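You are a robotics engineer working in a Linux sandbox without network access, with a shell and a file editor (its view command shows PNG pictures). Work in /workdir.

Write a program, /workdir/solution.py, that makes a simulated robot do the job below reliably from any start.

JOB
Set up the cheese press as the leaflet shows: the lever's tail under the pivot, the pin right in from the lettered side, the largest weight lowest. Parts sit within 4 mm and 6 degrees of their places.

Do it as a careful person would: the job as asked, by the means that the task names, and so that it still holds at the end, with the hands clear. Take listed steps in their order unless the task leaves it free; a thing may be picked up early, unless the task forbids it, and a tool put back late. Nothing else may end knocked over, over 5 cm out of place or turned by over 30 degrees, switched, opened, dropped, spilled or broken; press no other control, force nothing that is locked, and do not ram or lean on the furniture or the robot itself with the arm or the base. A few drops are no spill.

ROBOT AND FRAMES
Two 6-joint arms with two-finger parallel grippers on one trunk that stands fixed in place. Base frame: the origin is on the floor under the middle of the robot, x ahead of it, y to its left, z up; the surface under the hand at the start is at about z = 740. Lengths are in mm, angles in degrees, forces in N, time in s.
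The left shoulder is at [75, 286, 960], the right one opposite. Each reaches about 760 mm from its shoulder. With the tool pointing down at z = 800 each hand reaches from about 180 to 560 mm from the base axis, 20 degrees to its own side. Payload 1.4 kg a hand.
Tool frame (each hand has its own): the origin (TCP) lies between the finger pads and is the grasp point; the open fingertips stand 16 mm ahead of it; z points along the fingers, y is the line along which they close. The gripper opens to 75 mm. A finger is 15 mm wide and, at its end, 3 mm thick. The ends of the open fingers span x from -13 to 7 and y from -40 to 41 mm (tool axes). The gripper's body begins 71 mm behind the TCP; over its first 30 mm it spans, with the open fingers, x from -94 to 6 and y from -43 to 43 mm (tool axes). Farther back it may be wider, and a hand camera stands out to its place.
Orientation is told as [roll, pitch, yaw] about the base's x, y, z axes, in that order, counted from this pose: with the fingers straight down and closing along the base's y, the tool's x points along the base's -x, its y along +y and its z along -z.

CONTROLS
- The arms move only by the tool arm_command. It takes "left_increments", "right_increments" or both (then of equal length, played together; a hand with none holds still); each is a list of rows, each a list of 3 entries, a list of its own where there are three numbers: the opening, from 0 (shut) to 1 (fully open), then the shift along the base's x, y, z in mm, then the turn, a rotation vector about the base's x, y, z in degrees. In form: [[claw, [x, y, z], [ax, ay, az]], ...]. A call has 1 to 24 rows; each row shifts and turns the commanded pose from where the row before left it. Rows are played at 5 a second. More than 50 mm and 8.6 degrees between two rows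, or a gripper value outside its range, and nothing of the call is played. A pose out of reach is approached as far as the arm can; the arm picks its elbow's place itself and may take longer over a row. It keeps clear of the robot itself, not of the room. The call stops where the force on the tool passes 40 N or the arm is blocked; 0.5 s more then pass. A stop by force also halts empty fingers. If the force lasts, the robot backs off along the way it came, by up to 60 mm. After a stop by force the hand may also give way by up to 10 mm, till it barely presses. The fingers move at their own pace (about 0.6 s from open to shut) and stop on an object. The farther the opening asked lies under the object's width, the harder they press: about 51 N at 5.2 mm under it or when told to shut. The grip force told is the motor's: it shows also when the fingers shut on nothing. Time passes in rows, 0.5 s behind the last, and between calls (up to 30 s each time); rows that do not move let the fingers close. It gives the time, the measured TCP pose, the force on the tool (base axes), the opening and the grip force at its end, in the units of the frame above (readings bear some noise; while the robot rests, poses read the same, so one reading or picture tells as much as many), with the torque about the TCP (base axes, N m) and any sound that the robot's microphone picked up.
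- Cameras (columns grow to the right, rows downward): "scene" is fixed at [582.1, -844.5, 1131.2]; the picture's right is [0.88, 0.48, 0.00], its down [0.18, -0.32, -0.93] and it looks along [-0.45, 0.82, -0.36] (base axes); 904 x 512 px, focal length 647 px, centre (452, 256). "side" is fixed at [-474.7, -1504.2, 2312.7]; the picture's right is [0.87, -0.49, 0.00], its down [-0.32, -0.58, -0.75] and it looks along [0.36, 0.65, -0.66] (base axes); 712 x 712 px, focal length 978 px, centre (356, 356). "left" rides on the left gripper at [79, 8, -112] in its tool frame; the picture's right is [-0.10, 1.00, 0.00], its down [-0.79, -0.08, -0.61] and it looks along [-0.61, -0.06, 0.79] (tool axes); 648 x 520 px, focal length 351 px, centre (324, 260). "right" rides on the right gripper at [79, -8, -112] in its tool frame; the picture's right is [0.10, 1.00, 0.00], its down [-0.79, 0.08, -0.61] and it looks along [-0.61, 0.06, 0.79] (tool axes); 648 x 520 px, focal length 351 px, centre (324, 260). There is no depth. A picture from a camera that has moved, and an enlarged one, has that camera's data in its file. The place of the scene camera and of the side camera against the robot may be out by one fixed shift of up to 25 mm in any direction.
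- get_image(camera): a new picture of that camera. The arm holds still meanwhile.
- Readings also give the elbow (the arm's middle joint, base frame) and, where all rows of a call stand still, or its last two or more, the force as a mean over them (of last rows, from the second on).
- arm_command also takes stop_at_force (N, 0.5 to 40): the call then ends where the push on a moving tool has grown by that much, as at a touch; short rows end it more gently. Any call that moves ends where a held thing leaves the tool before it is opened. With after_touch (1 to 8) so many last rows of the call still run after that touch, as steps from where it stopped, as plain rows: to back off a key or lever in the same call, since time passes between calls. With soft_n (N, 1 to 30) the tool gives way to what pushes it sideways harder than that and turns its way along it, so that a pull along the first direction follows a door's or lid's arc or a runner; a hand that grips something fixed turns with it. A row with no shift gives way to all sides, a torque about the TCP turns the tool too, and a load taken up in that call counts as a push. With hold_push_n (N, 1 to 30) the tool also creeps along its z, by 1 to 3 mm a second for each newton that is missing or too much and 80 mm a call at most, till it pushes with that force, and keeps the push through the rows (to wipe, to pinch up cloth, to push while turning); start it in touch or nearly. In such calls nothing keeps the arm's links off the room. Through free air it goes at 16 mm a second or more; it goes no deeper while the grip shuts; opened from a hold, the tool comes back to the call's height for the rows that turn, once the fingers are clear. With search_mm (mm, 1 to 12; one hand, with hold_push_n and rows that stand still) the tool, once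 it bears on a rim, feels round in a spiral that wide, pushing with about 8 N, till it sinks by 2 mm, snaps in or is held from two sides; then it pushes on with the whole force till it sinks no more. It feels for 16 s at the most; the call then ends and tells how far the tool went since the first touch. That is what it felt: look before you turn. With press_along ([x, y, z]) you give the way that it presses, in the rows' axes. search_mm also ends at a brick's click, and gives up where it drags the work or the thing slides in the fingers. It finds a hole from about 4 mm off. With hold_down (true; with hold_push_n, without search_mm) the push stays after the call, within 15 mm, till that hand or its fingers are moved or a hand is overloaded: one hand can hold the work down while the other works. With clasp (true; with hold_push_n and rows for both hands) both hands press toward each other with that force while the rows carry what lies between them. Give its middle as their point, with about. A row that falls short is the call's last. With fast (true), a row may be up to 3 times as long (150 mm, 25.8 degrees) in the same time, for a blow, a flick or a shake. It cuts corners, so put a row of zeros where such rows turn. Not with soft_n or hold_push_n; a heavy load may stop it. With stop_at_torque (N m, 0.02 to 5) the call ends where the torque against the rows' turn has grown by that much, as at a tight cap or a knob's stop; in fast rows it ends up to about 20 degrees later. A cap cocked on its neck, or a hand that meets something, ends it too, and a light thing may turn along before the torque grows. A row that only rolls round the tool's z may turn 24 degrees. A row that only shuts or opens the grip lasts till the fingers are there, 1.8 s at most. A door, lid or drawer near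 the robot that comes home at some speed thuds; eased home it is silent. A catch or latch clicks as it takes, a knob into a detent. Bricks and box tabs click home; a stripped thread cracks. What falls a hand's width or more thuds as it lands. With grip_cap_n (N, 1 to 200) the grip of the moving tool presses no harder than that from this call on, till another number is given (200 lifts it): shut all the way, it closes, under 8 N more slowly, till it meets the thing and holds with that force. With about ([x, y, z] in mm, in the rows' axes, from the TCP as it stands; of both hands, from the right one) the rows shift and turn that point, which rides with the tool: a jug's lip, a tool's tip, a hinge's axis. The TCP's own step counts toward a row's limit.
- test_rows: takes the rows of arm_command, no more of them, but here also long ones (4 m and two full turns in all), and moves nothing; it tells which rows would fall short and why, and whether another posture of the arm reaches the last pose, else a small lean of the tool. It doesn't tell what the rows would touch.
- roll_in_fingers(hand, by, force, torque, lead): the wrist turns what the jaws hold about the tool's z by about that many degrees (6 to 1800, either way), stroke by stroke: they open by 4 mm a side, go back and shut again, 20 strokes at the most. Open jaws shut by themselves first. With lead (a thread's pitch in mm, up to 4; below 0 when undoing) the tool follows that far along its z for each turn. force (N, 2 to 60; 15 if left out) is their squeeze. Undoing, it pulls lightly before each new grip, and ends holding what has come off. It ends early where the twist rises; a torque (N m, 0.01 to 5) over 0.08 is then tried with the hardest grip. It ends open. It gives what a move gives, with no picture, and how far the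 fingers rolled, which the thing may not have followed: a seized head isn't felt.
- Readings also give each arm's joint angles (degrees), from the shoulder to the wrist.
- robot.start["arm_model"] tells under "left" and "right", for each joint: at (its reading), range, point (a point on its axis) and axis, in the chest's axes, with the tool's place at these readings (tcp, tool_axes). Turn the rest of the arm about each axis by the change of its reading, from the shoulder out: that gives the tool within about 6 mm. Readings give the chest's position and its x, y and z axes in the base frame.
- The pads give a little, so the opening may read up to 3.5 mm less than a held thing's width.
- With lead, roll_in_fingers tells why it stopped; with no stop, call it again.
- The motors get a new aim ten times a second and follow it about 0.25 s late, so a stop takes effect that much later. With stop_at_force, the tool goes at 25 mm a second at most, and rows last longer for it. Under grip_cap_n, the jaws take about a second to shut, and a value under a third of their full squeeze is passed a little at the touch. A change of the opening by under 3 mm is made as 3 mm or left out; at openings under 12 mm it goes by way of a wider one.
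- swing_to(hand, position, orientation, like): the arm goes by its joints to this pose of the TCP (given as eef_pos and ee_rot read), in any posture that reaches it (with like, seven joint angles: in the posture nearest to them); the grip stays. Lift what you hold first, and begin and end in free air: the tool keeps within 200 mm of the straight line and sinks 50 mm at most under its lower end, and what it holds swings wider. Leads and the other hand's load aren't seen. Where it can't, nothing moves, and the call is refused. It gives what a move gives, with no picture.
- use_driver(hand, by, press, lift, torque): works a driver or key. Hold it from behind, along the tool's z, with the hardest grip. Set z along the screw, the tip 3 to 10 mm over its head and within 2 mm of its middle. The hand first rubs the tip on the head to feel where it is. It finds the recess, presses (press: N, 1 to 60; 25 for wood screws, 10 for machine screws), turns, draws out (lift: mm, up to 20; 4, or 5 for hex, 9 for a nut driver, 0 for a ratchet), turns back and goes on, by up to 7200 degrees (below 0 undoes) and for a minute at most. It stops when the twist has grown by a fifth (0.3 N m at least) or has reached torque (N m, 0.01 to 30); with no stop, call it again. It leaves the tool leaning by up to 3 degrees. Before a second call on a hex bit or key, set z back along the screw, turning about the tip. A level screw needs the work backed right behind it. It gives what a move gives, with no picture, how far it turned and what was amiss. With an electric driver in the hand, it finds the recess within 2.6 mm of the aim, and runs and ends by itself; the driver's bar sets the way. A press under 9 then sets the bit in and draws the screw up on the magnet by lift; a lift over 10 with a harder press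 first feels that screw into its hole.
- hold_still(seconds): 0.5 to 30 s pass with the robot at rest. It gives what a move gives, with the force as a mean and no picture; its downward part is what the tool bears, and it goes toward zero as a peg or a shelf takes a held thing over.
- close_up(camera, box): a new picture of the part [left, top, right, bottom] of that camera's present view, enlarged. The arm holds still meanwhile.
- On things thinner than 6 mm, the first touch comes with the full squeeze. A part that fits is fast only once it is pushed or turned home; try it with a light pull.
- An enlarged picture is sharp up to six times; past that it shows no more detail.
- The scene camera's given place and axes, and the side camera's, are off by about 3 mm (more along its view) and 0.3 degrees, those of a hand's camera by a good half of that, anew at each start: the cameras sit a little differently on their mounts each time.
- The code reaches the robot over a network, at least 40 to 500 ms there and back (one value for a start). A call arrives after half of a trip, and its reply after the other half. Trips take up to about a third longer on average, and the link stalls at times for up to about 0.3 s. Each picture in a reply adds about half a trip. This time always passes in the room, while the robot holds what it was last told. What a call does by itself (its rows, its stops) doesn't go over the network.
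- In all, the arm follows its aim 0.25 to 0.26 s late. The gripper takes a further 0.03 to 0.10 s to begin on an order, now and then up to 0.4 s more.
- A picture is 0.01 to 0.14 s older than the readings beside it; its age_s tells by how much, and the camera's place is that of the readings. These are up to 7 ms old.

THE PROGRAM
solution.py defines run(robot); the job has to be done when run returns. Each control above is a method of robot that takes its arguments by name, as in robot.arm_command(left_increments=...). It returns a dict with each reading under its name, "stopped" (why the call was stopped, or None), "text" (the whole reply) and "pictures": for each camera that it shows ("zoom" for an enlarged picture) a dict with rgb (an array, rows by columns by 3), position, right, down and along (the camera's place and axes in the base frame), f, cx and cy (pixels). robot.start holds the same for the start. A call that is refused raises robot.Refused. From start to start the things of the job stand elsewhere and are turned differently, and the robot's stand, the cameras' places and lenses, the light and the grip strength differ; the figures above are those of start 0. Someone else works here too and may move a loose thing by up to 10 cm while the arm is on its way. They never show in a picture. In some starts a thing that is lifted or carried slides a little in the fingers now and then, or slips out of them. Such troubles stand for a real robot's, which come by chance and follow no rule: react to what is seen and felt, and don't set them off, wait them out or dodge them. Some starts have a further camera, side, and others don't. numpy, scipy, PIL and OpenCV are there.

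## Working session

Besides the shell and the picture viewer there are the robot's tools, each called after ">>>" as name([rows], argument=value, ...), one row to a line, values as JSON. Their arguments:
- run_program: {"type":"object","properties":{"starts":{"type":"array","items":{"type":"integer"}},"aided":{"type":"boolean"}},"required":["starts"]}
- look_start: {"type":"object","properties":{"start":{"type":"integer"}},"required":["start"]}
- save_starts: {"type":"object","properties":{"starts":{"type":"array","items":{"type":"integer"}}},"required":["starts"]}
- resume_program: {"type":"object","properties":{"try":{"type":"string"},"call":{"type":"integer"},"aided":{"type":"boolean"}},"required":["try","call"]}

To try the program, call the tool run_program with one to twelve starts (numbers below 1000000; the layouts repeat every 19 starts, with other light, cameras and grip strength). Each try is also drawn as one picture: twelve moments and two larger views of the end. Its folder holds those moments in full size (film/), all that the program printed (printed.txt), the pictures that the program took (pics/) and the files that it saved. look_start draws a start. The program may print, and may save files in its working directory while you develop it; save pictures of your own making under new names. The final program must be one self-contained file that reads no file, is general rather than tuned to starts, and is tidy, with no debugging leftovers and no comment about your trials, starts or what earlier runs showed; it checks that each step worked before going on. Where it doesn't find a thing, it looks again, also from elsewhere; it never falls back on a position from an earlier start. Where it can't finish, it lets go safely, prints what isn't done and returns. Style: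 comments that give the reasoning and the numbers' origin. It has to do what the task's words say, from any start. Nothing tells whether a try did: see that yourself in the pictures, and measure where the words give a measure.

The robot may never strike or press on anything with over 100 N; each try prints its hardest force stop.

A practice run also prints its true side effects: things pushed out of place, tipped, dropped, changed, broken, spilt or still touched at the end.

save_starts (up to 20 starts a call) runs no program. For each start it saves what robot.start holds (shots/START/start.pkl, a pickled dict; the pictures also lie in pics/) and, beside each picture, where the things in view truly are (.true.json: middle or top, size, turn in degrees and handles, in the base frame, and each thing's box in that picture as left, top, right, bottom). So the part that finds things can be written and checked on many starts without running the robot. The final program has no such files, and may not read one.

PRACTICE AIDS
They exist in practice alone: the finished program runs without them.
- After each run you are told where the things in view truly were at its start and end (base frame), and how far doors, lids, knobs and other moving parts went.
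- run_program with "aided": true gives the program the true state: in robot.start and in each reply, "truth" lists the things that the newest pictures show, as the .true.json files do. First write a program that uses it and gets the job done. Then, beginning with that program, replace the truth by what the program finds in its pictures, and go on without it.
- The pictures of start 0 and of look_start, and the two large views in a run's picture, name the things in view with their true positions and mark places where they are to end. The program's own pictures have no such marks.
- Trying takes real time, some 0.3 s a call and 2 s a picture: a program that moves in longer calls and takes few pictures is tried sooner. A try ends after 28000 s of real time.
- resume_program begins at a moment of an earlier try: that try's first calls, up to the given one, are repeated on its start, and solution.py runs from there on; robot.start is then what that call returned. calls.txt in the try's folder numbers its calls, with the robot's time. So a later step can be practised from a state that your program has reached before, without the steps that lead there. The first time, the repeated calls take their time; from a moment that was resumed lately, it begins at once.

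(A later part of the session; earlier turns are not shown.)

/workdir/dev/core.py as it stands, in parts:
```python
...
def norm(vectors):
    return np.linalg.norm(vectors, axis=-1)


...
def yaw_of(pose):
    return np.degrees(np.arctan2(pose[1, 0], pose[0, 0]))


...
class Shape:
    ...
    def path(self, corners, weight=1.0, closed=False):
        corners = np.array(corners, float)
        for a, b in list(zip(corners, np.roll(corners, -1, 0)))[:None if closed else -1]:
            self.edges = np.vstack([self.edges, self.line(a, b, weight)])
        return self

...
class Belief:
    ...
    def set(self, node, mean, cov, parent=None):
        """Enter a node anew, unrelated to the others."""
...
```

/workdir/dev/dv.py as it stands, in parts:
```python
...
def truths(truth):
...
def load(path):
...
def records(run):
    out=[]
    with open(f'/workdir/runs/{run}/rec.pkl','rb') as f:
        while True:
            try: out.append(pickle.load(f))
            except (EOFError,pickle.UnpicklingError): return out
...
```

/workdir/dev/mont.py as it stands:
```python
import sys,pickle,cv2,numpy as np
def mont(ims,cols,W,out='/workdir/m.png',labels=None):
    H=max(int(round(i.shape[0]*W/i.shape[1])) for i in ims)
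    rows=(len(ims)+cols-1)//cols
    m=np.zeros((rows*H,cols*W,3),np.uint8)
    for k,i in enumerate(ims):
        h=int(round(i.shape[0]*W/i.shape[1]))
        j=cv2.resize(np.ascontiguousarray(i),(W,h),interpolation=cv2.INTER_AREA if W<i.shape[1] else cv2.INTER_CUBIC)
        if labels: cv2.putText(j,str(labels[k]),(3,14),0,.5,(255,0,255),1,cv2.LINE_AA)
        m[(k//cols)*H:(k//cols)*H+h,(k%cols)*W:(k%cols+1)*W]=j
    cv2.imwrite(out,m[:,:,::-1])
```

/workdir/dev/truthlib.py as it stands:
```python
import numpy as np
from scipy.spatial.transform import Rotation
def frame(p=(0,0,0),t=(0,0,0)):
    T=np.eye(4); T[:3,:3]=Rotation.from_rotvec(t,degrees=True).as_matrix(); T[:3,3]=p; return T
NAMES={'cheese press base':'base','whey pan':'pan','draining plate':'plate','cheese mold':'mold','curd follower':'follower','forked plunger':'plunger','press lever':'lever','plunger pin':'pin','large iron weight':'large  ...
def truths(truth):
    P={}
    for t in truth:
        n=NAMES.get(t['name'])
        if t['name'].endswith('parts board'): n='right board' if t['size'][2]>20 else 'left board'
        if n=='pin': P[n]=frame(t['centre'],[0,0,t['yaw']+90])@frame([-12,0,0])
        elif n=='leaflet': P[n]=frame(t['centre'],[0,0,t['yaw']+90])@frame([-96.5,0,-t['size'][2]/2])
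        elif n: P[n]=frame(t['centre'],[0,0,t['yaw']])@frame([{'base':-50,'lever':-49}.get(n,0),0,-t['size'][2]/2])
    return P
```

```bash
cd /workdir; cat dev/hooks.py dev/exp4.py dev/dv.py dev/sm.py; ls dev runs
```

```text
# ---- development hooks (not part of the final program)
import pickle as _pk, time as _tm, sys as _sy
_sy.path.insert(0, '/workdir/dev')
from truthlib import truths as _truths
np.set_printoptions(suppress=True, precision=1, linewidth=200)
_LOG = open('log.txt', 'w'); _REC = open('rec.pkl', 'wb'); _T0 = _tm.time(); _S = {'t': 0, 'n': 0, 'truth': {}, 'pic': None, 'calls': 0}
def _log(*a): print('%4.0f %5.1f c%d' % (_tm.time() - _T0, _S['t'], _S['calls']), *a, file=_LOG, flush=True)
def _rec(*a): _pk.dump(a, _REC); _REC.flush()
class _Robot:
    def __init__(s, r): s.r = r; s.start = r.start; s.Refused = r.Refused; _rec('start', {k: v for k, v in r.start.items()})
    def __getattr__(s, k):
        def call(**kw):
            rep = getattr(s.r, k)(**kw); _S['t'] = rep.get('t', _S['t']); _S['calls'] += 1
            if 'truth' in rep: _S['truth'].update(_truths(rep['truth']))
            if rep.get('pictures'):
                p = dict(list(rep['pictures'].values())[0]); p['rgb'] = cv2.imencode('.png', p['rgb'])[1]; _S['n'] += 1
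                _rec('pic', _S['n'], kw, p, dict(_S['truth']))
            else:
                _rec('call', k, kw, {a: b for a, b in rep.items() if a not in ('pictures', 'truth')})
                if rep['stopped'] or any('out of reach' in a for a in rep): _log('STOP', rep['text'][:600].replace('\n', ' | '))
            _S['rep'] = rep if not rep.get('pictures') else _S.get('rep')
            return rep
        return call
def _state(w): return {k: getattr(w, k) for k in ('mean', 'parent', 'slot', 'cov', 'posture')}
def _wrap(cls, name, before=None, after=None):
    f = getattr(cls, name)
    def g(s, *a, **k):
        x = before(s, *a, **k) if before else None
        try: r = f(s, *a, **k)
        except Failure as e: _log('FAIL in', name, e); raise
        if after: after(s, r, x, *a, **k)
        return r
    setattr(cls, name, g)
def _short(n): return n.split()[0][:5] + ('B' if 'board' in n else '')
_wrap(Job, 'look', lambda s, *a: _rec('state', _S['n'] + 1, _state(s.world), a),
      lambda s, r, x, *a: _log('look#%d' % _S['n'], a[0][0], ' '.join(f"{_short(n)}:{f.quality:.2f}{'' if f.taken else '!'}" for n, f in r.items())))
def _fits(r): return ' '.join(f"{_short(n)}:{f.quality:.2f}{'' if f.taken else '!'}" for n, f in r.items())
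_wrap(Job, 'glance', lambda s, *a: _rec('state', _S['n'] + 1, _state(s.world), a), lambda s, r, x, *a: _log('glance#%d' % _S['n'], _fits(r), _vs(s, a[0])))
def _vs(s, name):
    T = _S['truth']
    if name not in T or 'base' not in T: return ''
    t, e = (inv(T['base']) @ T[name])[:3, 3] - [0, 0, .5], s.world.relative(name, 'base')[0][:3, 3]
    return 'true %s est-true %s' % (t, e - t)
def _after_step(s, r, x, name, hand, stop, limit):
    _log('   step', 'T' if stop.tight else 'f', 'was', x[:3], 'miss', s.miss(name, stop), 'slack', stop.slack, _vs(s, name), 'F', _S['rep'].get(hand + '_wrist_force'))
_wrap(Job, 'step', lambda s, name, hand, stop, limit: s.miss(name, stop), _after_step)
_wrap(Arm, 'grip', None, lambda s, r, x, o: _log(' grip', o, '->', r))
_wrap(Planner, 'choose', None, lambda s, p, x, n, *a, **k: _log('PLAN', n, p.hand, 'cost %.1f' % p.cost, 'home' if p.home else 'down %s' % p.pose[:3, 3], 'pad', apply(p.grip.pose, PAD), 'lean %.0f' % np.degrees(np.arcsin(-p.grip.pose[2, 0]))))
_wrap(Planner, 'way', None, None)
_wrap(World, 'find', None, lambda s, r, x, n, *a, **k: _log('find', n, r, s.pose(n)[:3, 3] if r else '', _S['truth'][n][:3, 3] if n in _S['truth'] else ''))
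_wrap(Job, 'take', lambda s, n, p: _log('== take', n), lambda s, r, x, n, p: _log('   in hand off', difference(frame(), s.world.relative(n, p.hand)[0] @ p.grip.pose)))
_wrap(Job, 'bring', lambda s, n, p: _log('== bring', n), lambda s, r, x, n, p: _log('   LEFT', n, _vs(s, n)))
_run = run
def run(robot):
    try: _run(_Robot(robot))
    finally: _log('END')
import pickle
def run(robot):
    w=World(robot.start); k=int(abs(robot.start['right_eef_pos'][0]))%2; rng=np.random.default_rng(1); data=[]
    hand='left'; arm=Arm(robot,w,hand); c=w.chains[hand]
    for q0 in ([47.9,47.7,69,46.4,131.5,67.7],[40,22,112,40,90,0]):
        q0=np.array(q0); 
        for j1 in np.arange(-140,170,2.):
            q0[0]=j1; p=c.tool(q0)[:3,3]
            if p[0]>300 and abs(np.degrees(np.arctan2(p[1]-300,p[0]-75))-48)<1.5: break
        T0=c.tool(q0); lead=inv(T0)@frame(T0[:3,3]+[20,30,-40]); G=T0@lead
        q=w.posture[hand][0]; arm.travel(np.array([q,c.solve(raised(c.tool(q),30))[0],np.r_[q0[0],c.solve(raised(c.tool(q),30))[0][1:]],c.solve(raised(T0,40))[0]]))
        def miss(h): return difference(w.pose(hand)@lead,raised(G,h))
        def step(h,mode,gain):
            m=miss(h)
            if mode=='cart':
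                m[3:]*=max(0,1-.4/norm(m[3:])); arm.glide(nudged(w.pose(hand)@lead,m)@inv(lead)); return
            down=m[2] if m[2]<-1 else 0; m[2]=down; m[:2]*=gain; m[3:]=0
            if mode=='plain': arm.glide(nudged(w.pose(hand),m)); return
            q=w.posture[hand][0]; P,A=c.lines(q); J=np.radians(np.cross(A,(w.pose(hand)@lead)[:3,3]-P)).T
            W=np.diag(1/np.array([.1,.45,.25,.7,.6,.5])**2); dq=W@J.T@np.linalg.solve(J@W@J.T+np.diag([1,1,60.**2]),m[:3]*[1,1,0])
            arm.follow([np.array([q,c.solve(raised(c.tool(q),down))[0]+dq])],arm.GENTLE)
        for rep in range(8):
            for mode,gain in (('cart',1),('plain',.6),('stiff',1),('stiff',.6)):
                arm.glide(nudged(raised(T0,24),np.r_[rng.normal(size=3)*3,rng.normal(size=3)*1.5])); log=[]
                step(11,'cart',1); log.append(miss(11)); step(6,mode,gain); log.append(miss(6))
                for t in range(6):
                    step(2.5,mode,gain); log.append(miss(2.5))
                    if (abs(log[-1][:2])<.7).all(): break
                step(-2,mode,gain); log.append(miss(-2)); data.append((q0[2],mode,gain,log)); pickle.dump(data,open('data.pkl','wb'))
        q=w.posture[hand][0]; arm.travel(np.array([q,c.solve(frame([300,480,960],DOWN))[0]]))
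from core import *
import pickle,time,sys
from mont import mont
NAMES={'cheese press base':'base','whey pan':'pan','draining plate':'plate','cheese mold':'mold','curd follower':'follower','forked plunger':'plunger','press lever':'lever','plunger pin':'pin','large iron weight':'large weight','medium iron weight':'medium weight','small iron weight':'small weight','cheese press leaflet':'leaflet'}
def truths(truth):
    P={}
    for t in truth:
        n=NAMES.get(t['name'])
        if t['name'].endswith('parts board'): n='right board' if t['size'][2]>20 else 'left board'
        if n=='pin': P[n]=frame(t['centre'],[0,0,t['yaw']+90])@frame([-12,0,0])
        elif n=='leaflet': P[n]=frame(t['centre'],[0,0,t['yaw']+90])@frame([-96.5,0,-t['size'][2]/2])
        elif n: P[n]=frame(t['centre'],[0,0,t['yaw']])@frame([{'base':-50,'lever':-49}.get(n,0),0,-t['size'][2]/2])
    return P
def overlay(w,view,rgb,scale=1,names=None,fits=None):
    w=w.copy(); w.assume(view.posture)
    im=cv2.resize(rgb,None,fx=scale,fy=scale,interpolation=cv2.INTER_CUBIC); cam=inv(w.pose(view.camera))
    for n in names or w.things():
        pose=fits[n].pose if fits and n in fits else cam@w.pose(n)
        o=Outline(view,solids_shape(n,view),pose,w.solids(view,n))
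        for u in (view.project(o.points)+.5)*scale-.5: cv2.circle(im,(int(u[0]*16),int(u[1]*16)),10,(255,0,0),-1,cv2.LINE_AA,4)
    return im
def load(path):
    L=pickle.load(open(path,'rb')); st=L[0][1]; w=World(st); V=[]; P=truths(st['truth'])
    for e in L:
        if e[0]=='pic':
            v=View(e[1],e[3],w.posture_of(e[4])); v.rgb=e[3]['rgb']; V.append(v)
    for e in L:
        if e[0]=='pic': P.update(truths(e[5]['truth']))
    S={}
    for c in ('right','left','scene'):
        S[c]=View(c,st['pictures'][c],w.posture_of(st)); S[c].rgb=st['pictures'][c]['rgb']
    return w,V,S,P
def records(run):
    out=[]
    with open(f'/workdir/runs/{run}/rec.pkl','rb') as f:
        while True:
            try: out.append(pickle.load(f))
            except (EOFError,pickle.UnpicklingError): return out
def at_look(R,n):
    """world as it was before look n, the view, and the truth"""
    w=World(R[0][1]); st=next(r for r in R if r[0]=='state' and r[1]==n); vars(w).update(copy.deepcopy(st[2]))
    r=next(r for r in R if r[0]=='pic' and r[1]==n); p=dict(r[3]); p['rgb']=cv2.imdecode(p['rgb'],-1)
    v=View(r[2]['camera'],p,w.posture); v.rgb=p['rgb']
    return w,v,r[4]
import sys,re,glob
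for d in sorted(glob.glob(f'/workdir/runs/{sys.argv[1]}*')):
    if len(sys.argv)>2 and d.split('start')[-1] not in sys.argv[2:]: continue
    out=[]; 
    for l in open(d+'/log.txt'):
        if '== bring' in l: out.append('\n   '+l.split('bring')[1].strip()[:6]+' ')
        elif ' step ' in l: out.append(l.split(' step ')[1][0])
        elif 'LEFT' in l: out.append(' '+re.sub(r' +',' ',l[l.find('true'):].strip()))
        elif 'FAIL in' in l and any(k in l for k in ('take','bring')): out.append('\n   ! '+l.strip()[:20]+l.split('FAIL in')[1].strip()[:70])
        elif 'END' in l: out.append('\n   '+l.strip())
    print(d.split('/')[-1],''.join(out))
dev:
__pycache__
calib.py
calib2.py
core.py
dv.py
ed.py
exp1.py
exp2.py
exp3.py
exp4.py
explore.py
fits.pkl
fits2.pkl
geo.py
hooks.py
meas.py
mont.py
sm.py
t1.py
t10.py
t11.py
t12.py
t13.py
t14.py
t15.py
t16.py
t17.py
t18.py
t19.py
t2.py
t20.py
t21.py
t22.py
t3.py
t3.txt
t30.py
t31.py
t32.py
t33.py
t34.py
t35.py
t36.py
t37.py
t38.py
t4.py
t40.py
t41.py
t42.py
t43.py
t44.py
t45.py
t46.py
t47.py
t48.py
t49.py
t5.py
t6.py
t7.py
t8.py
t9.py
truthlib.py

runs:
002_start1
003_start4
004_start14
004_start9
005_start9
006_start0
006_start1
006_start10
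006_start11
006_start15
006_start17
006_start18
006_start2
006_start3
006_start5
006_start6
006_start8
007_start12
007_start3
008_start3
009_start5
009_start9
010_start14
010_start5
010_start7
010_start9
011_start2
011_start5
011_start9
012_start2
012_start5
012_start9
013_start2
013_start9
014_start7
015_start4
015_start5
015_start7
015_start9
016_start4
016_start7
016_start9
```

```bash
cd /workdir/dev; cat > t50.py <<'E'
import pickle,numpy as np
np.set_printoptions(suppress=True,precision=2,linewidth=200)
D=pickle.load(open('/workdir/runs/016_start4/data.pkl','rb'))
print(len(D))
from collections import defaultdict
G=defaultdict(list)
for q,m,g,l in D: G[(q,m,g)].append(np.array(l))
for k,L in G.items():
    print(k,len(L),'tries',[len(l)-3 for l in L])
    for nm,i in (('+11',0),('+6',1),('gate1',2),('gateL',-2),('entry',-1)):
        a=np.array([l[i] for l in L]); print('   ',nm,'mean',a.mean(0),'sd',a.std(0))
E
python3 t50.py
```

```text
32
(np.float64(69.0), 'cart', 1) 8 tries [1, 1, 1, 6, 1, 1, 1, 2]
    +11 mean [ 1.82  0.46 -0.84  0.07 -0.71  0.1 ] sd [2.33 1.97 4.53 0.77 1.11 0.65]
    +6 mean [ 0.73  0.28 -0.75  0.02 -0.16 -0.03] sd [0.83 0.83 1.43 0.12 0.28 0.36]
    gate1 mean [ 0.04  0.38 -0.2   0.03 -0.08  0.03] sd [0.8  0.4  1.07 0.08 0.14 0.24]
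    gateL mean [ 0.37  0.32  0.15  0.07 -0.08 -0.02] sd [0.7  0.67 1.55 0.15 0.16 0.21]
    entry mean [-0.38 -0.4  -1.79 -0.07  0.08 -0.01] sd [0.57 0.41 1.27 0.07 0.11 0.21]
(np.float64(69.0), 'plain', 0.6) 8 tries [2, 3, 1, 5, 6, 1, 1, 1]
    +11 mean [ 0.55  1.05 -1.03  0.24  0.22 -0.23] sd [2.82 1.52 4.41 0.8  0.82 0.95]
    +6 mean [ 0.27  0.52 -1.83  0.15  0.34 -0.24] sd [1.3  1.23 2.12 0.77 0.63 0.86]
    gate1 mean [ 0.21  0.13 -0.93  0.11  0.39 -0.21] sd [0.71 0.57 1.   0.75 0.65 0.81]
    gateL mean [ 0.02 -0.03  0.    0.12  0.36 -0.23] sd [0.34 0.33 1.61 0.76 0.62 0.76]
    entry mean [-0.09  0.01 -0.51  0.13  0.34 -0.24] sd [0.66 0.23 0.98 0.74 0.62 0.78]
(np.float64(69.0), 'stiff', 1) 8 tries [6, 3, 6, 1, 1, 1, 3, 1]
    +11 mean [ 1.24  1.3  -0.12  0.28 -0.26  0.25] sd [1.89 2.1  4.78 0.98 0.76 0.62]
    +6 mean [ 0.42 -0.14 -3.25  0.06 -0.03  0.17] sd [1.58 0.98 2.94 0.62 0.78 0.64]
    gate1 mean [-0.06  0.29 -0.71 -0.02  0.12  0.25] sd [0.9  0.76 1.37 0.77 0.68 0.63]
    gateL mean [ 0.04  0.03  0.68 -0.04  0.1   0.25] sd [0.51 0.32 2.14 0.64 0.72 0.62]
    entry mean [ 0.02  0.09 -0.66 -0.03  0.09  0.25] sd [0.77 0.86 1.43 0.77 0.65 0.53]
(np.float64(69.0), 'stiff', 0.6) 8 tries [1, 1, 1, 1, 1, 2, 1, 1]
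    +11 mean [ 2.24  0.48 -0.95 -0.16 -0.62 -0.12] sd [1.78 1.37 3.75 0.54 1.   0.67]
    +6 mean [ 1.34  0.48 -2.1  -0.26 -0.45 -0.04] sd [0.67 0.65 1.49 0.28 0.8  0.65]
    gate1 mean [ 0.3   0.18 -2.08 -0.36 -0.34 -0.02] sd [0.75 0.54 1.83 0.26 0.64 0.61]
    gateL mean [ 0.1  -0.01 -2.25 -0.4  -0.27 -0.04] sd [0.37 0.32 1.76 0.33 0.65 0.62]
    entry mean [-0.21 -0.17 -1.03 -0.48 -0.17 -0.02] sd [0.47 0.6  1.41 0.41 0.53 0.63]
```

```bash
cd /workdir/dev; python3 sm.py 015; grep -n "" ../runs/015_start9/log.txt | sed -n '20,62p' | cut -c1-230
```

```text
015_start4 
   pan ffffffffffffffffffffffffffffffTT true [-0.2 1.5 22. ] est-true [-0.6 -0.5 0.7]
   plate ffffffffffffTTTTT true [-1.2 1.4 26. ] est-true [ 0.3 -0.2 1.2]
   mold ffffffTTTTTTffffffffffffffffffffffTTffffffffffTTTTTfffffffffTTTTTTffffffffTTTfffffTTTTffffffffff
   ! 1047 641.9 c380 FAILbring the mold does not go in
   1047 641.9 c380 END
015_start5 
   pan fffTT true [-1. -0.9 22. ] est-true [1.2 1.1 0.8]
   ! 229 142.3 c55 FAIL itake the plate has moved
   plate fffffTTT true [ 0. -1.9 26. ] est-true [0.3 1.4 0.8]
   mold ffffffffffffffffffffffffffTTT true [-1. -2.9 31. ] est-true [0.7 0.6 1.3]
   follow 
   ! 538 365.1 c180 FAIL bring the right arm stopped short (stopped in row 5 (right hand): the 
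   538 365.1 c180 END
015_start7 
   pan ffffTTT true [ 0. -0.9 22. ] est-true [-0.7 0.9 1.3]
   plate ffffffTTTT true [ 0. -0.9 26. ] est-true [-0.3 0.7 1.4]
   mold fffffffffffffffffffTTTT true [ 0. -0.9 31. ] est-true [-0.4 0.2 1.2]
   ! 467 310.6 c174 FAIL take the follower has moved
   ! 487 328.0 c182 FAIL take the right arm stopped short (stopped in row 14 (right hand): the 
   487 328.0 c182 END
015_start9 
   pan ffffffTTTfffffTT true [-1.1 -1.3 22. ] est-true [-0.3 0.4 1. ]
   plate fffTTT true [-2.1 -1.3 26. ] est-true [0.9 0.5 1.1]
   mold ffffTTT true [-2.1 -0.3 31. ] est-true [1.1 0.5 1.5]
   follow fffTTTT true [-2.1 -1.3 76. ] est-true [1.3 0.7 1.1]
   plunge ffffffffffffffTTTT true [-2.1 -1.3 88. ] est-true [0.7 1.1 1.1]
   lever ffffTTTffTTTTfffffffffffffffffffTTfffffffffTTfffTTffffTTfffTTfffffffffffTT
   ! 1156 646.1 c415 FAILbring the lever does not go in
   1156 646.1 c415 END
20: 152  94.7 c32 look#12 l pan:0.77 leftB:0.92 base:0.51
21: 154  96.5 c34 look#13 l pan:0.78 leftB:0.92 base:0.59
22: 157  99.8 c36  grip 0 -> 2.8
23: 162 103.6 c38 look#14 l pan:0.76 base:0.49! leftB:0.94
24: 162 103.6 c38    in hand off [-2.  -0.6 -0.9 -0.   0.2  0.4]
25: 162 103.6 c38 PLAN pan left cost 0.0 home pad [ 2.  60.  12.4] lean 0
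26: 162 103.6 c38 == bring pan
27: 176 114.5 c42 look#15 l pan:0.67 base:0.79 leafl:0.97
28: 179 116.8 c44 look#16 l pan:0.69 base:0.72 leafl:0.96
29: 179 116.8 c44    step f was [ -1.9   1.4 -10. ] miss [ 0.7  0.6 -0.2 -0.2 -0.8  0.5] slack [3.1 3.1 3. ] true [ 0.9 -0.4 42. ] est-true [-0.4  1.2  0.2] F [-0.7, 1.8, 1.1]
30: 182 118.8 c46 look#17 l pan:0.72 base:0.72 leafl:0.96
31: 182 118.8 c46    step f was [ 0.7  0.6 -5.2] miss [-0.2 -1.5  1.9 -0.4 -0.4  0.3] slack [1.6 1.6 2.5] true [ 0.8 -2.4 35. ] est-true [-0.6  1.   0.1] F [-4.4, 5.5, -0.5]
32: 183 118.8 c47 glance#18 base:0.65 pan:0.65 mold:0.62 leafl:0.83 leftB:0.65 lever:0.87 plate:0.67 true [ 0.8 -2.4 35. ] est-true [-0.9  0.7  0.7]
33: 186 121.2 c49 look#19 l pan:0.72 base:0.69 leafl:0.96
34: 186 121.2 c49    step f was [-0.5 -1.7 -2.2] miss [ 0.8 -0.9 -0.1 -0.   0.  -0.4] slack [0.6 0.6 1.6] true [ 1.9 -1.5 33. ] est-true [-0.8  0.9  0.6] F [-6.0, 6.3, -0.2]
35: 189 122.9 c51 look#20 l pan:0.72 base:0.69 leafl:0.97
36: 189 122.9 c51    step f was [ 0.8 -0.9 -0.1] miss [ 0.6 -0.3 -0.2 -0.1  0.1 -0.5] slack [0.6 0.6 1.6] true [ 1.9 -1.5 33. ] est-true [-1.2  1.3  0.8] F [-3.4, 2.6, -0.8]
37: 192 124.8 c53 look#21 l pan:0.73 base:0.74 leafl:0.97
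38: 192 124.8 c53    step f was [ 0.6 -0.3 -0.3] miss [-0.2 -0.9  0.7 -0.2  0.6 -0.4] slack [0.6 0.6 1.6] true [-0.1 -1.4 32. ] est-true [0.2 0.5 0.8] F [2.3, -1.1, -0.5]
39: 194 126.6 c55 look#22 l pan:0.73 base:0.74 leafl:0.96
40: 194 126.6 c55    step f was [-0.2 -0.9  0.7] miss [-0.6 -0.4  1.4 -0.3  0.7 -0.5] slack [0.6 0.6 1.6] true [-1.1 -1.3 31. ] est-true [0.7 0.8 1.1] F [2.5, -3.0, -1.3]
41: 197 128.6 c57 look#23 l pan:0.76 base:0.75 leafl:0.97
42: 197 128.6 c57    step T was [-0.6 -0.4 -5.1] miss [-0.1 -0.3  0.1  0.   0.4 -0.4] slack [4.  4.  2.4] true [-0.1 -1.4 26. ] est-true [0.1 1.1 0.9] F [3.1, -3.0, -1.5]
43: 200 130.7 c59 look#24 l pan:0.73 base:0.75 leafl:0.97
44: 200 130.7 c59    step T was [-0.1 -0.3 -5.9] miss [ 1.   0.5 -3.3  0.1 -0.  -0.4] slack [4.  4.  2.4] true [ 0.9 -0.4 23. ] est-true [-0.   1.2  1.3] F [-0.4, -0.4, 1.1]
45: 203 132.5 c61 look#25 l pan:0.73 base:0.76 leafl:0.97
46: 203 132.5 c61    step T was [ 1.   0.5 -3.3] miss [ 1.   0.4 -3.1  0.3 -0.1 -0.4] slack [4.  4.  2.4] true [ 0.9 -0.4 23. ] est-true [-0.1  1.1  1.1] F [5.0, -4.7, 7.9]
47: 207 135.0 c63 look#26 l pan:0.74 base:0.74 leafl:0.97
48: 207 135.0 c63    step f was [ 1.   0.4 12.9] miss [ 0.1  0.1  7.7  0.1  0.1 -0.3] slack [1.6 1.6 2.5] true [-0.1 -0.4 27. ] est-true [0.2 0.5 2.3] F [4.9, -5.5, -1.6]
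49: 210 137.2 c65 look#27 l pan:0.71 base:0.76 leafl:0.96
50: 210 137.2 c65    step f was [0.1 0.1 7.7] miss [-1.4 -0.2  1.1 -0.3 -0.3 -0. ] slack [1.6 1.6 2.5] true [-1.1 -1.3 35. ] est-true [-0.2  0.8  0.9] F [0.7, -1.0, -4.1]
51: 211 137.2 c66 glance#28 pan:0.65 base:0.67 mold:0.60 leafl:0.82 leftB:0.67 lever:0.86 plate:0.60 true [-1.1 -1.3 35. ] est-true [-0.3  0.5  0.4]
52: 215 139.7 c68 look#29 l pan:0.72 base:0.78 leafl:0.96
53: 215 139.7 c68    step f was [-1.6 -0.4 -1.9] miss [ 1.2  1.3 -4.6  0.4 -1.  -1.5] slack [0.6 0.6 1.6] true [ 1.   0.6 38. ] est-true [-0.1  1.   0.1] F [-5.0, 4.1, -0.6]
54: 219 141.9 c70 look#30 l pan:0.74 base:0.81 leafl:0.97
55: 219 141.9 c70    step f was [ 1.2  1.3 -4.6] miss [ 0.7  0.7 -1.6 -0.1 -0.5 -0.8] slack [0.6 0.6 1.6] true [ 1.   0.6 35. ] est-true [-0.5  0.3  0.1] F [-1.1, 1.5, 0.2]
56: 222 143.8 c72 look#31 l pan:0.70 base:0.84 leafl:0.96
57: 222 143.8 c72    step f was [ 0.7  0.7 -1.6] miss [-0.5 -0.  -0.2 -0.4 -0.1 -0.3] slack [0.6 0.6 1.6] true [-0.1 -0.4 33. ] est-true [-0.4  0.2  0.7] F [-0.3, -0.7, -0.1]
58: 225 145.8 c74 look#32 l pan:0.74 base:0.86 leafl:0.97
59: 225 145.8 c74    step T was [-0.5 -0.  -6.7] miss [-1.6 -0.3 -1.  -0.4  0.2 -0.4] slack [4.  4.  2.4] true [-1.1 -1.3 28. ] est-true [-0.4  0.6 -0. ] F [-2.7, 1.5, 1.1]
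60: 229 147.8 c76 look#33 l pan:0.73 base:0.68 leafl:0.96
61: 229 147.8 c76    step T was [-1.6 -0.3 -7. ] miss [-1.6 -0.6 -2.1 -0.3  0.4 -0.3] slack [4.  4.  2.4] true [-1.1 -1.3 23. ] est-true [-0.3  0.4  0.2] F [-5.4, 5.2, 5.3]
62: 231 150.6 c77  grip 9.2 -> 9.5
```

```bash
cd /workdir/dev; grep -n "" ../runs/015_start9/log.txt | awk '/take lever/{f=1} f' | grep -v "look#" | head -50 | cut -c1-250
```

```text
209: 635 419.7 c241 == take lever
214: 661 444.6 c253  grip 0 -> 15.5
216: 668 448.4 c255    in hand off [ 2.   0.1 -0.5  0.5  0.  -0. ]
217: 668 448.4 c255 PLAN lever left cost 0.7 home pad [42.  -0.  20.2] lean 30
218: 668 448.4 c255 == bring lever
221: 691 461.5 c261    step f was [  2.5  -4.  -13.9] miss [ 3.9  2.1  2.6  0.2 -1.1 -0.4] slack [4.2 3.  3. ] true [ 30.9  -3.6 170. ] est-true [-1.2  1.2  2.8] F [3.7, -3.2, 0.2]
223: 695 463.9 c263    step f was [ 3.3  2.3 -2.7] miss [-0.5  0.8 -0.8 -0.2 -0.5 -0.2] slack [2.6 1.5 2.5] true [ 33.9  -2.7 170. ] est-true [-0.5  1.6  1.4] F [-5.6, 4.4, -2.5]
224: 698 463.9 c264 glance#116 leftB:0.73 leafl:0.77 base:0.66 mold:0.81 lever:0.81 plate:0.79 pan:0.81 follo:0.65 plung:0.71 true [ 33.9  -2.7 170. ] est-true [0.  1.6 1.3]
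226: 703 466.9 c266    step f was [-1.1  1.  -4.2] miss [-1.   1.3  0.3  0.1 -0.4  0.2] slack [1.6 0.5 1.6] true [ 34.9  -2.8 165. ] est-true [-1.1  1.4  1.8] F [4.2, -3.5, 0.7]
228: 708 469.1 c268    step f was [-1.4  1.2  0.1] miss [-0.5  0.1  0.8  0.1 -0.4  0.1] slack [1.6 0.5 1.6] true [ 34.   -1.7 164. ] est-true [-1.1  1.5  2.2] F [-3.3, 2.7, -3.0]
230: 713 471.4 c270    step T was [-0.6  0.1 -5.8] miss [-0.1  0.2  0.5  0.2 -0.5 -0. ] slack [4.  4.  2.4] true [ 33.   -1.7 158. ] est-true [-0.6  1.4  1.9] F [7.1, -4.3, 0.6]
232: 718 473.8 c272    step T was [-0.   0.  -6.6] miss [ 0.3  0.3  1.   0.2 -0.6 -0. ] slack [4.  4.  2.4] true [ 33.   -1.7 150. ] est-true [-0.9  1.1  2.3] F [6.7, -6.4, -0.1]
234: 723 476.1 c274    step T was [ 0.3  0.2 -6.1] miss [-0.5 -0.3  0.2  0.  -0.5  0. ] slack [4.  4.  2.4] true [ 33.   -0.7 144. ] est-true [-0.2  0.7  2.1] F [6.5, -5.5, 0.3]
236: 730 479.5 c276    step f was [-2.7 -1.1 -9.6] miss [-0.7 -1.1  0.1 -0.3 -0.3  0.6] slack [2.5 1.6 2.6] true [ 29.   -1.5 145. ] est-true [ 2.3  1.6 -1.7] F [5.5, -5.0, -0.7]
237: 733 479.5 c277 glance#123 base:0.64 leafl:0.78 leftB:0.73 pan:0.78 mold:0.80 lever:0.82 plate:0.74 follo:0.69 plung:0.79 true [ 29.   -1.5 145. ] est-true [ 2.4  1.5 -1.7]
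239: 738 482.7 c279    step f was [-4.3 -1.   0.3] miss [0.7 0.  0.8 0.3 0.1 0.3] slack [1.6 0.6 1.6] true [ 24.   -1.2 145. ] est-true [ 2.4  1.  -1.7] F [7.5, -4.9, -0.2]
241: 744 485.2 c281    step T was [-5.7 -0.   0.8] miss [-0.7  1.  -0.8  0.4  0.2 -0.2] slack [2.4 4.  4. ] true [ 18.   -0.9 146. ] est-true [ 3.4  0.4 -1.4] F [6.9, -5.3, -0.1]
243: 750 487.6 c283    step T was [-5.6  1.  -0.8] miss [-0.5  0.9  0.5  0.5  0.1 -0.3] slack [2.4 4.  4. ] true [ 13.   -1.5 145. ] est-true [ 3.3  1.2 -2.1] F [4.6, -3.6, -1.3]
245: 755 490.0 c285    step T was [-5.3  0.9  0.4] miss [-0.3  1.  -0.7  0.3  0.  -0.3] slack [2.4 4.  4. ] true [  8.   -0.4 145. ] est-true [ 3.2 -0.1 -1.5] F [7.1, -4.7, -0.6]
247: 761 492.5 c287    step T was [-5.2  1.  -0.8] miss [ 1.8 -0.4 -0.   0.3 -0.6 -0.3] slack [2.4 4.  4. ] true [  2.1   0.1 143. ] est-true [ 2.1  0.9 -1.7] F [6.4, -4.9, 0.2]
249: 767 495.1 c289    step f was [-6.5 -0.7 -0.5] miss [-3.8 -0.2 -0.9  0.   1.   0.4] slack [0.7 4.  2.4] true [ -2.    0.2 143. ] est-true [ 3.5  0.4 -1.5] F [6.3, -4.4, -0.9]
251: 773 497.4 c291    step f was [-3.2 -0.4 -0.8] miss [-2.6 -0.5 -1.8 -0.1  1.4  0.3] slack [0.7 4.  2.4] true [ -2.    0.2 144. ] est-true [ 2.8  0.5 -1.4] F [-2.0, 1.1, -2.4]
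253: 780 500.0 c293    step f was [-2.3 -0.6 -1.8] miss [-2.1 -0.2 -0.8 -0.4  1.3  0.2] slack [0.7 4.  2.4] true [ -2.   -0.8 143. ] est-true [ 2.7  1.1 -1.5] F [1.7, -2.6, -1.6]
255: 787 502.6 c295    step f was [-2.1 -0.1 -0.8] miss [-2.  -0.9 -3.2 -0.4  0.9  0.1] slack [0.7 4.  2.4] true [ -2.    0.2 145. ] est-true [ 2.5  0.9 -1.1] F [-6.9, 4.5, -3.0]
257: 796 505.2 c297    step f was [-2.  -0.8 -3.3] miss [-1.9 -0.4 -1.8 -0.6  0.5  0.2] slack [0.7 4.  2.4] true [ -2.   -0.8 143. ] est-true [ 2.5  1.5 -0.6] F [-2.5, 0.3, -0.6]
259: 802 507.6 c299    step f was [-1.8 -0.5 -1.7] miss [-1.7 -0.7 -0.9 -0.4  0.6  0.2] slack [0.7 4.  2.4] true [ -2.   -0.8 142. ] est-true [ 2.4  1.7 -0.4] F [-3.5, -1.9, 0.6]
261: 809 510.1 c301    step f was [-1.7 -0.6 -0.9] miss [-1.7 -0.4 -0.  -0.4  0.6  0.2] slack [0.7 4.  2.4] true [ -2.   -0.8 141. ] est-true [ 2.4  1.4 -0.3] F [1.8, -2.6, 2.4]
263: 815 512.5 c303    step f was [-1.6 -0.4  0. ] miss [-1.5 -0.4  0.4 -0.4  0.6  0.2] slack [0.7 4.  2.4] true [ -2.   -0.8 141. ] est-true [ 2.4  1.4 -0.7] F [-4.3, -0.5, 0.2]
265: 825 516.5 c305    step f was [31.5 -0.7 -1. ] miss [13.2 -0.3 -2.4  0.3 -2.7 -0.7] slack [2.5 1.6 2.6] true [ 17.1   1.3 141. ] est-true [ 1.4  0.3 -0.1] F [-6.4, 5.6, -2.7]
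267: 833 519.4 c307    step f was [13.5 -0.2 -2.3] miss [ 5.   0.8 -1.2 -0.6 -1.6 -0.2] slack [2.5 1.6 2.6] true [ 26.   -1.2 143. ] est-true [ 1.   1.2 -0.8] F [-6.4, 5.1, -2.8]
269: 839 521.9 c309    step f was [ 5.   0.8 -1.2] miss [-0.2  0.8  0.1 -0.8 -0.3 -0.1] slack [2.5 1.6 2.6] true [ 30.   -0.5 145. ] est-true [ 2.2  0.4 -1.5] F [-5.2, 3.4, -2.0]
270: 842 521.9 c310 glance#140 base:0.68 leafl:0.79 leftB:0.73 pan:0.78 lever:0.81 mold:0.80 plate:0.76 follo:0.64 plung:0.62 true [ 30.   -0.5 145. ] est-true [ 2.4  0.2 -1.5]
272: 848 525.2 c312    step f was [-4.   0.7 -0.1] miss [-1.5  0.1  1.  -0.3 -0.6 -0.5] slack [1.6 0.6 1.6] true [ 28.1  -0.3 143. ] est-true [ 1.9  1.  -0.9] F [5.9, -3.3, 2.5]
274: 854 527.4 c314    step f was [-2.6  0.2  1. ] miss [-2.2  0.   1.7 -0.4  0.  -0. ] slack [1.6 0.6 1.6] true [ 27.1  -0.2 144. ] est-true [ 2.5  1.  -1.6] F [7.2, -6.1, 2.2]
276: 860 530.0 c316    step f was [-3.8  0.1  1.8] miss [-0.6  0.1  1.5 -0.4  0.1  0. ] slack [1.6 0.6 1.6] true [ 24.1  -0.1 144. ] est-true [ 2.2  0.9 -1.4] F [6.7, -5.4, -0.7]
278: 865 532.2 c318    step f was [-1.1  0.1  1.7] miss [ 0.4  0.   0.9 -0.5  0.1 -0.1] slack [1.6 0.6 1.6] true [ 23.1  -0.  145. ] est-true [ 1.7  1.  -1.6] F [6.9, -5.2, -0.6]
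280: 870 534.5 c320    step f was [ 2.  -0.   0.9] miss [ 1.8  0.1  0.3 -0.5  0.1 -0.2] slack [1.6 0.6 1.6] true [ 23.1  -0.  146. ] est-true [ 1.9  0.9 -2. ] F [-0.8, 0.3, -2.7]
282: 875 536.8 c322    step f was [2.6 0.1 0.2] miss [-0.3 -1.3 -4.4 -0.8  0.4 -0.3] slack [1.6 0.6 1.6] true [ 24.1   0.9 152. ] est-true [ 3.3  1.3 -2.7] F [-7.5, 3.9, -2.5]
284: 881 539.2 c324    step f was [ 0.2 -1.2 -4.1] miss [-0.  -0.8 -2.3 -0.4  0.1 -0.2] slack [1.6 0.6 1.6] true [ 25.1   0.9 149. ] est-true [ 2.7  0.9 -2. ] F [0.6, -0.6, 0.6]
286: 886 541.5 c326    step f was [ 0.2 -0.8 -2.6] miss [ 1.8  0.5  0.3 -0.3 -0.2  0. ] slack [1.6 0.6 1.6] true [ 24.   -0.2 145. ] est-true [ 2.5  0.3 -1.5] F [2.3, 0.4, 0.3]
288: 894 544.6 c328    step T was [7.2 0.9 6. ] miss [-3.8 -0.5  0.6 -0.1  1.5  0.7] slack [4.  4.  2.4] true [ 37.1   0.1 147. ] est-true [0.5 0.9 0.4] F [-8.3, 5.9, -3.1]
290: 901 547.1 c330    step T was [-4.4 -0.4  0.5] miss [-2.3 -0.6  0.1  0.1  0.3  0.2] slack [4.  4.  2.4] true [ 35.1   1.2 146. ] est-true [0.4 0.2 1.2] F [-5.9, 4.8, -2.6]
292: 909 550.1 c332    step f was [-5.1 -1.1 -8.7] miss [ 1.3  0.8  0.2 -0.4 -1.7  0. ] slack [2.5 1.6 2.6] true [ 28.   -0.4 141. ] est-true [1.6 0.8 0.3] F [-0.5, -0.2, 0.4]
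293: 913 550.1 c333 glance#152 base:0.68 leftB:0.74 leafl:0.79 pan:0.75 lever:0.82 mold:0.81 plate:0.75 follo:0.65 plung:0.68 true [ 28.   -0.4 142. ] est-true [ 1.6  0.7 -0.6]
295: 920 553.6 c335    step f was [-4.   0.8 -0. ] miss [-1.4  1.1  1.8  0.1 -0.1 -0.2] slack [1.6 0.6 1.6] true [ 24.   -1.1 144. ] est-true [ 2.9  1.4 -1.5] F [5.4, -5.1, 0.8]
297: 926 555.8 c337    step f was [-2.6  1.1  1.7] miss [-0.3  0.6  1.5  0.2 -0.  -0.4] slack [1.6 0.6 1.6] true [ 22.1   0.  144. ] est-true [ 2.5  1.2 -1.3] F [6.3, -6.0, -0.1]
299: 931 558.0 c339    step f was [-0.7  0.6  1.6] miss [ 0.4  0.7  0.4  0.3 -0.1 -0.6] slack [1.6 0.6 1.6] true [ 21.1   1.1 145. ] est-true [ 2.3  0.3 -1.3] F [5.6, -4.6, -0.6]
301: 936 560.3 c341    step f was [0.2 0.7 0.5] miss [ 0.9 -0.2 -0.6  0.1 -0.1 -0.2] slack [1.6 0.6 1.6] true [ 20.1   1.1 146. ] est-true [ 2.5  0.5 -1.3] F [-0.8, -0.6, -2.9]
303: 942 562.5 c343    step f was [ 2.7 -0.2 -0.5] miss [ 1.4 -0.3 -1.2  0.1  0.  -0.1] slack [1.6 0.6 1.6] true [ 21.1   1.1 148. ] est-true [ 2.7  0.6 -2.4] F [-4.6, 3.4, -3.1]
305: 948 564.8 c345    step f was [ 2.4 -0.3 -1.3] miss [ 1.  -0.1 -2.7  0.1  0.1 -0. ] slack [1.6 0.6 1.6] true [ 22.1   1.  149. ] est-true [ 3.   0.5 -1.8] F [-5.4, 5.3, -2.4]
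```

```bash
cd /workdir/dev; cat t46.py; for r in 004 006 009 010 011 012 013 014 015; do python3 t46.py $r 2>&1 | tail -8 | cut -c1-220; done; grep -h STOP ../runs/015_start[57]/log.txt | cut -c1-700
```

```text
from dv import *
import glob,os
np.set_printoptions(suppress=True,precision=0,linewidth=200)
for d in sorted(glob.glob('/workdir/runs/0*')):
    if not os.path.exists(d+'/rec.pkl') or d.split('/')[-1][:3]<sys.argv[1]: continue
    R=records(d.split('/')[-1]); P=truths(R[0][1]['truth']); last=None; held=set()
    for r in R:
        if r[0]=='call' and 't' in r[3]: last=r[3]
        if r[0]=='pic' and last:
            for n,T in r[4].items():
                if n in P and norm(T[:3,3]-P[n][:3,3])>4:
                    near=min(norm(last[h+'_eef_pos']-T[:3,3]) for h in HANDS)
                    if near>130 and n not in held: print(d[-11:],'pic',r[1],'t',last['t'],n,P[n][:3,3],'->',T[:3,3],'yaw %.0f %.0f'%(yaw_of(P[n]),yaw_of(T)),'near %.0f'%near)
                    else: held.add(n)
                P[n]=T
 538 365.1 c180 STOP t: 365.1 | left_eef_pos: [265.7, 425.4, 1001.9] | left_ee_rot: [-3.0, 1.2, 0.9] | left_wrist_force: [0.0, 0.3, 0.2] | left_torque: [0.04, 0.02, 0.04] | left_opening: 74.8 | left_gripper_force: 0.1 | left_joint angles: [-28.1, 4.0, 0.0, 95.8, 82.7, 87.9, -27.2] | left_elbow: [93.9, 318.1, 1222.9] | right_eef_pos: [488.1, -152.6, 890.8] | right_ee_rot: [1.6, -1.2, -80.2] | right_wrist_force: [3.2, 0.6, -2.6] | right_torque: [-0.03, -0.03, 0.03] | right_opening: 0.0 | right_gripper_force: 41.4 | right_joint angles: [13.9, 40.3, 0.0, 70.0, 68.1, 91.3, 94.0] | right_elbow: [245.1, -253.9, 1161.1] | right joints allow a turn about t
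 487 328.0 c182 STOP t: 328.0 | left_eef_pos: [259.0, 434.8, 1004.4] | left_ee_rot: [0.3, -1.8, -0.4] | left_wrist_force: [0.5, 0.0, -0.3] | left_torque: [0.01, -0.01, -0.01] | left_opening: 74.7 | left_gripper_force: 0.1 | left_joint angles: [-29.3, -0.2, 0.0, 99.0, 79.5, 89.4, -29.8] | left_elbow: [77.1, 308.9, 1224.1] | right_eef_pos: [354.6, -292.6, 827.0] | right_ee_rot: [-0.4, -0.9, 1.0] | right_wrist_force: [0.2, 0.0, -2.3] | right_torque: [-0.03, -0.04, 0.03] | right_opening: 0.0 | right_gripper_force: 41.0 | right_joint angles: [1.6, 22.8, 0.0, 113.5, 42.9, 90.4, 0.6] | right_elbow: [182.1, -297.1, 1202.9] | right joints allow a turn abou
```

```bash
cd /workdir/dev; cat > t51.py <<'E'
from dv import *
import glob,os
np.set_printoptions(suppress=True,precision=0,linewidth=200)
for d in sorted(glob.glob('/workdir/runs/0*')):
    if not os.path.exists(d+'/rec.pkl') or d.split('/')[-1][:3]<sys.argv[1]: continue
    R=records(d.split('/')[-1]); P=truths(R[0][1]['truth']); last=None; touched=set(); prev=None
    for r in R:
        if r[0]=='call' and 't' in r[3]: last=r[3]
        if r[0]=='pic' and last:
            for n,T in r[4].items():
                if n in P and norm(T[:3,3]-P[n][:3,3])>12 and abs(T[2,3]-P[n][2,3])<13 and n not in touched:
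                    print(d[-11:],'pic',r[1],'t',last['t'],n,P[n][:3,3],'->',T[:3,3],'yaw %.0f %.0f'%(yaw_of(P[n]),yaw_of(T)),'hands',np.array(last['left_eef_pos']),np.array(last['right_eef_pos']))
                if n in P and T[2,3]-P[n][2,3]>13: touched.add(n)
                P[n]=T
E
python3 t51.py 009 2>&1 | cut -c1-220; python3 - <<'E'
import sys; sys.path.insert(0,'/workdir/dev')
from dv import *
R=records('015_start5'); r=[r for r in R if r[0]=='call'][-1]; print(r[3].keys()); print(r[3]['text'][600:])
E
```

```text
/015_start5 pic 24 t 142.3 plate [504. 274. 747.] -> [476. 224. 740.] yaw 173 172 hands [474. 308. 822.] [ 261. -430. 1001.]
/015_start7 pic 77 t 310.6 follower [ 408. -308.  750.] -> [ 356. -292.  750.] yaw 3 5 hands [ 259.  435. 1004.] [ 406. -307.  838.]
dict_keys(['stopped', 'text', 't', 'left_eef_pos', 'left_ee_rot', 'left_wrist_force', 'left_torque', 'left_opening', 'left_gripper_force', 'left_joint angles', 'left_elbow', 'right_eef_pos', 'right_ee_rot', 'right_wrist_force', 'right_torque', 'right_opening', 'right_gripper_force', 'right_joint angles', 'right_elbow', "right joints allow a turn about the tool's z of", 'chest position', 'chest axes', 'stopped in row 5 (right hand)'])
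he tool's z of: [20.0, -220.0]
chest position: [0.0, -0.1, 959.9]
chest axes: [[1.0, 0.0, 0.0], [0.0, 1.0, 0.0], [0.0, 0.0, 1.0]]
stopped in row 5 (right hand): the held thing left the tool; the commanded pose is now the measured one
```

```bash
cd /workdir/dev; cp -r ../src ../src_bak5; cat ed.py; cat t32.py; cat t35.py; cat truthlib.py
```

```text
def sub(f,a,b,n=1):
    f='/workdir/src/'+f if not f.startswith('/') else f
    s=open(f).read(); assert s.count(a)>=1,(f,a); assert n==0 or s.count(a)==n,(f,a,s.count(a)); open(f,'w').write(s.replace(a,b))
def cut(f,a,b,new):
    f='/workdir/src/'+f if not f.startswith('/') else f
    s=open(f).read(); i=s.index(a); j=s.index(b,i+1) if b else len(s); open(f,'w').write(s[:i]+new+s[j:])
from dv import *
np.set_printoptions(suppress=True)
def one(s):
  w,V,S,P=load(f'../runs/006_start{s}/log.pkl')
  R,L=V[:4],V[4:8]; out=[]; T={}
  def go(n,views,doubt,**k):
    t=time.time(); ok=w.find(n,views,upright_rests(n),doubt,**k); T[n]=time.time()-t
    if not ok: print(s,n,'NOT FOUND %.1fs'%(time.time()-t))
  def study(views):
    for v in views: w.study(v)
  t0=time.time()
  for v in V[:8]:
    w.assume(v.posture); h=v.camera.split()[0]; f=w.fit(v,h); ok=f.quality>.5 and w.observe(f)
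    if not ok: print('%.2f'%f.quality,ok,end=' ')
  for n,v in (('mold',R),('follower',R),('pan',L),('plate',L),('lever',L)): go(n,v,(8,3))
  study(V[:8])
  go('base',R[::-1]+L,(.5,.1)); go('right board',R,(.5,.1),high=(820,0)); go('left board',L,(.5,.1),low=(120,0)); study(V[:8])
  for n in ('large weight','medium weight','small weight','pin','plunger','holder'): go(n,R,(2,2))
  study(V)
  go('leaflet',[S['scene']]+V[:8][::-1],(.5,.1))
  study(V+[S['scene']])
  D={n:difference(P[n],w.pose(n)) for n in w.things() if n in P}; m=np.median(list(D.values()),0)*[1,1,0,0,0,0]
  for n,d in D.items():
    d=d-m; d[5]=0 if n in ROUND else (d[5]+90)%180-90 if n in('plunger','left board','right board') else d[5]
    if np.abs(d[:3]).max()>3 or np.abs(d[3:]).max()>3: out.append(f'{n} {d.round(1)}')
  print(s,'shift',m[:2].round(1),'%.0fs'%(time.time()-t0),'; '.join(out), {n:round(t) for n,t in T.items() if t>4})
  for v in V: v.cache={}
  w.found=None
  pickle.dump((w,V,P,m),open(f'/tmp/w{s}.pkl','wb'))
for s in sys.argv[1:]: one(s)
from dv import *
np.set_printoptions(suppress=True,precision=1)
def desc(g):
    z=g.pose[:3,2]; x=g.pose[:3,0]
    return f"pad{apply(g.pose,PAD).round(0)} lean {np.degrees(np.arcsin(-x[2])):.0f}"
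def fromtruth(s):
    import json,glob
    st=pickle.load(open(f'../shots/{s}/start.pkl','rb')); w=World(st); P={}
    for f in glob.glob(f'../shots/{s}/pics/*.true.json'): P.update(truths(json.load(open(f))['things']))
    for n,p in P.items(): w.set(n,p,spread(1,1))
    return w
if __name__=='__main__':
  for s in map(int,sys.argv[1:]):
    w=fromtruth(s); pl=Planner(w); out=[]; t0=time.time()
    for n in RESTS: pl.fixtures.append((RESTS[n],w.pose(n)))
    for n in ORDER:
        for k in range(3):
            t=time.time()
            try: p=pl.choose(n)
            except Failure as e: out.append(f'{n}: FAIL'); w.set(n,route_home(w,n)[-1].pose,spread(1,1)); break
            w.mean[n]=w.mean[n]@p.likeness
            goal=route_home(w,n)[-1].pose@p.pose if p.home else p.pose
            try:
                for h in HANDS: w.posture[h]=(w.joints_for(h,frame([260,430*HANDS[h],1000],DOWN))[0],75)
                tool=backed(w.pose(n)@p.grip.pose,HOVER); wy=pl.way(p.hand,tool,opening_to_take(p.grip.width)); w.posture[p.hand]=(wy[-1],p.grip.width)
                w.set(n,inv(p.grip.pose),spread(1,1),p.hand)
                first=(route_home(w,n)[0].pose@p.pose if p.home else raised(p.pose,20))@p.grip.pose
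                wy=pl.way(p.hand,first,p.grip.width,n); hz=w.chains[p.hand].tool(wy)[:,2,3].max()
            except Failure as e: hz=-1
            w.set(n,goal if p.home else goal,spread(1,1))
            if p.home and n=='plunger': w.mean[n]=route_home(w,n)[-1].pose
            lean=np.degrees(np.arcsin(-p.grip.pose[2,0]))
            out.append(f"{n[:5]}{p.hand[0].upper()} {p.cost:.1f}/{lean:.0f}/z{hz:.0f}"+('' if p.home else f" DOWN{p.pose[:3,3].round(0)} y{yaw_of(p.pose):.0f}"))
            if p.home: break
    print(s,f"y{yaw_of(w.pose('base')):.0f} {time.time()-t0:.0f}s",' '.join(out),flush=True)
import numpy as np
from scipy.spatial.transform import Rotation
def frame(p=(0,0,0),t=(0,0,0)):
    T=np.eye(4); T[:3,:3]=Rotation.from_rotvec(t,degrees=True).as_matrix(); T[:3,3]=p; return T
NAMES={'cheese press base':'base','whey pan':'pan','draining plate':'plate','cheese mold':'mold','curd follower':'follower','forked plunger':'plunger','press lever':'lever','plunger pin':'pin','large iron weight':'large weight','medium iron weight':'medium weight','small iron weight':'small weight','cheese press leaflet':'leaflet'}
def truths(truth):
    P={}
    for t in truth:
        n=NAMES.get(t['name'])
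        if t['name'].endswith('parts board'): n='right board' if t['size'][2]>20 else 'left board'
        if n=='pin': P[n]=frame(t['centre'],[0,0,t['yaw']+90])@frame([-12,0,0])
        elif n=='leaflet': P[n]=frame(t['centre'],[0,0,t['yaw']+90])@frame([-96.5,0,-t['size'][2]/2])
        elif n: P[n]=frame(t['centre'],[0,0,t['yaw']])@frame([{'base':-50,'lever':-49}.get(n,0),0,-t['size'][2]/2])
    return P
```

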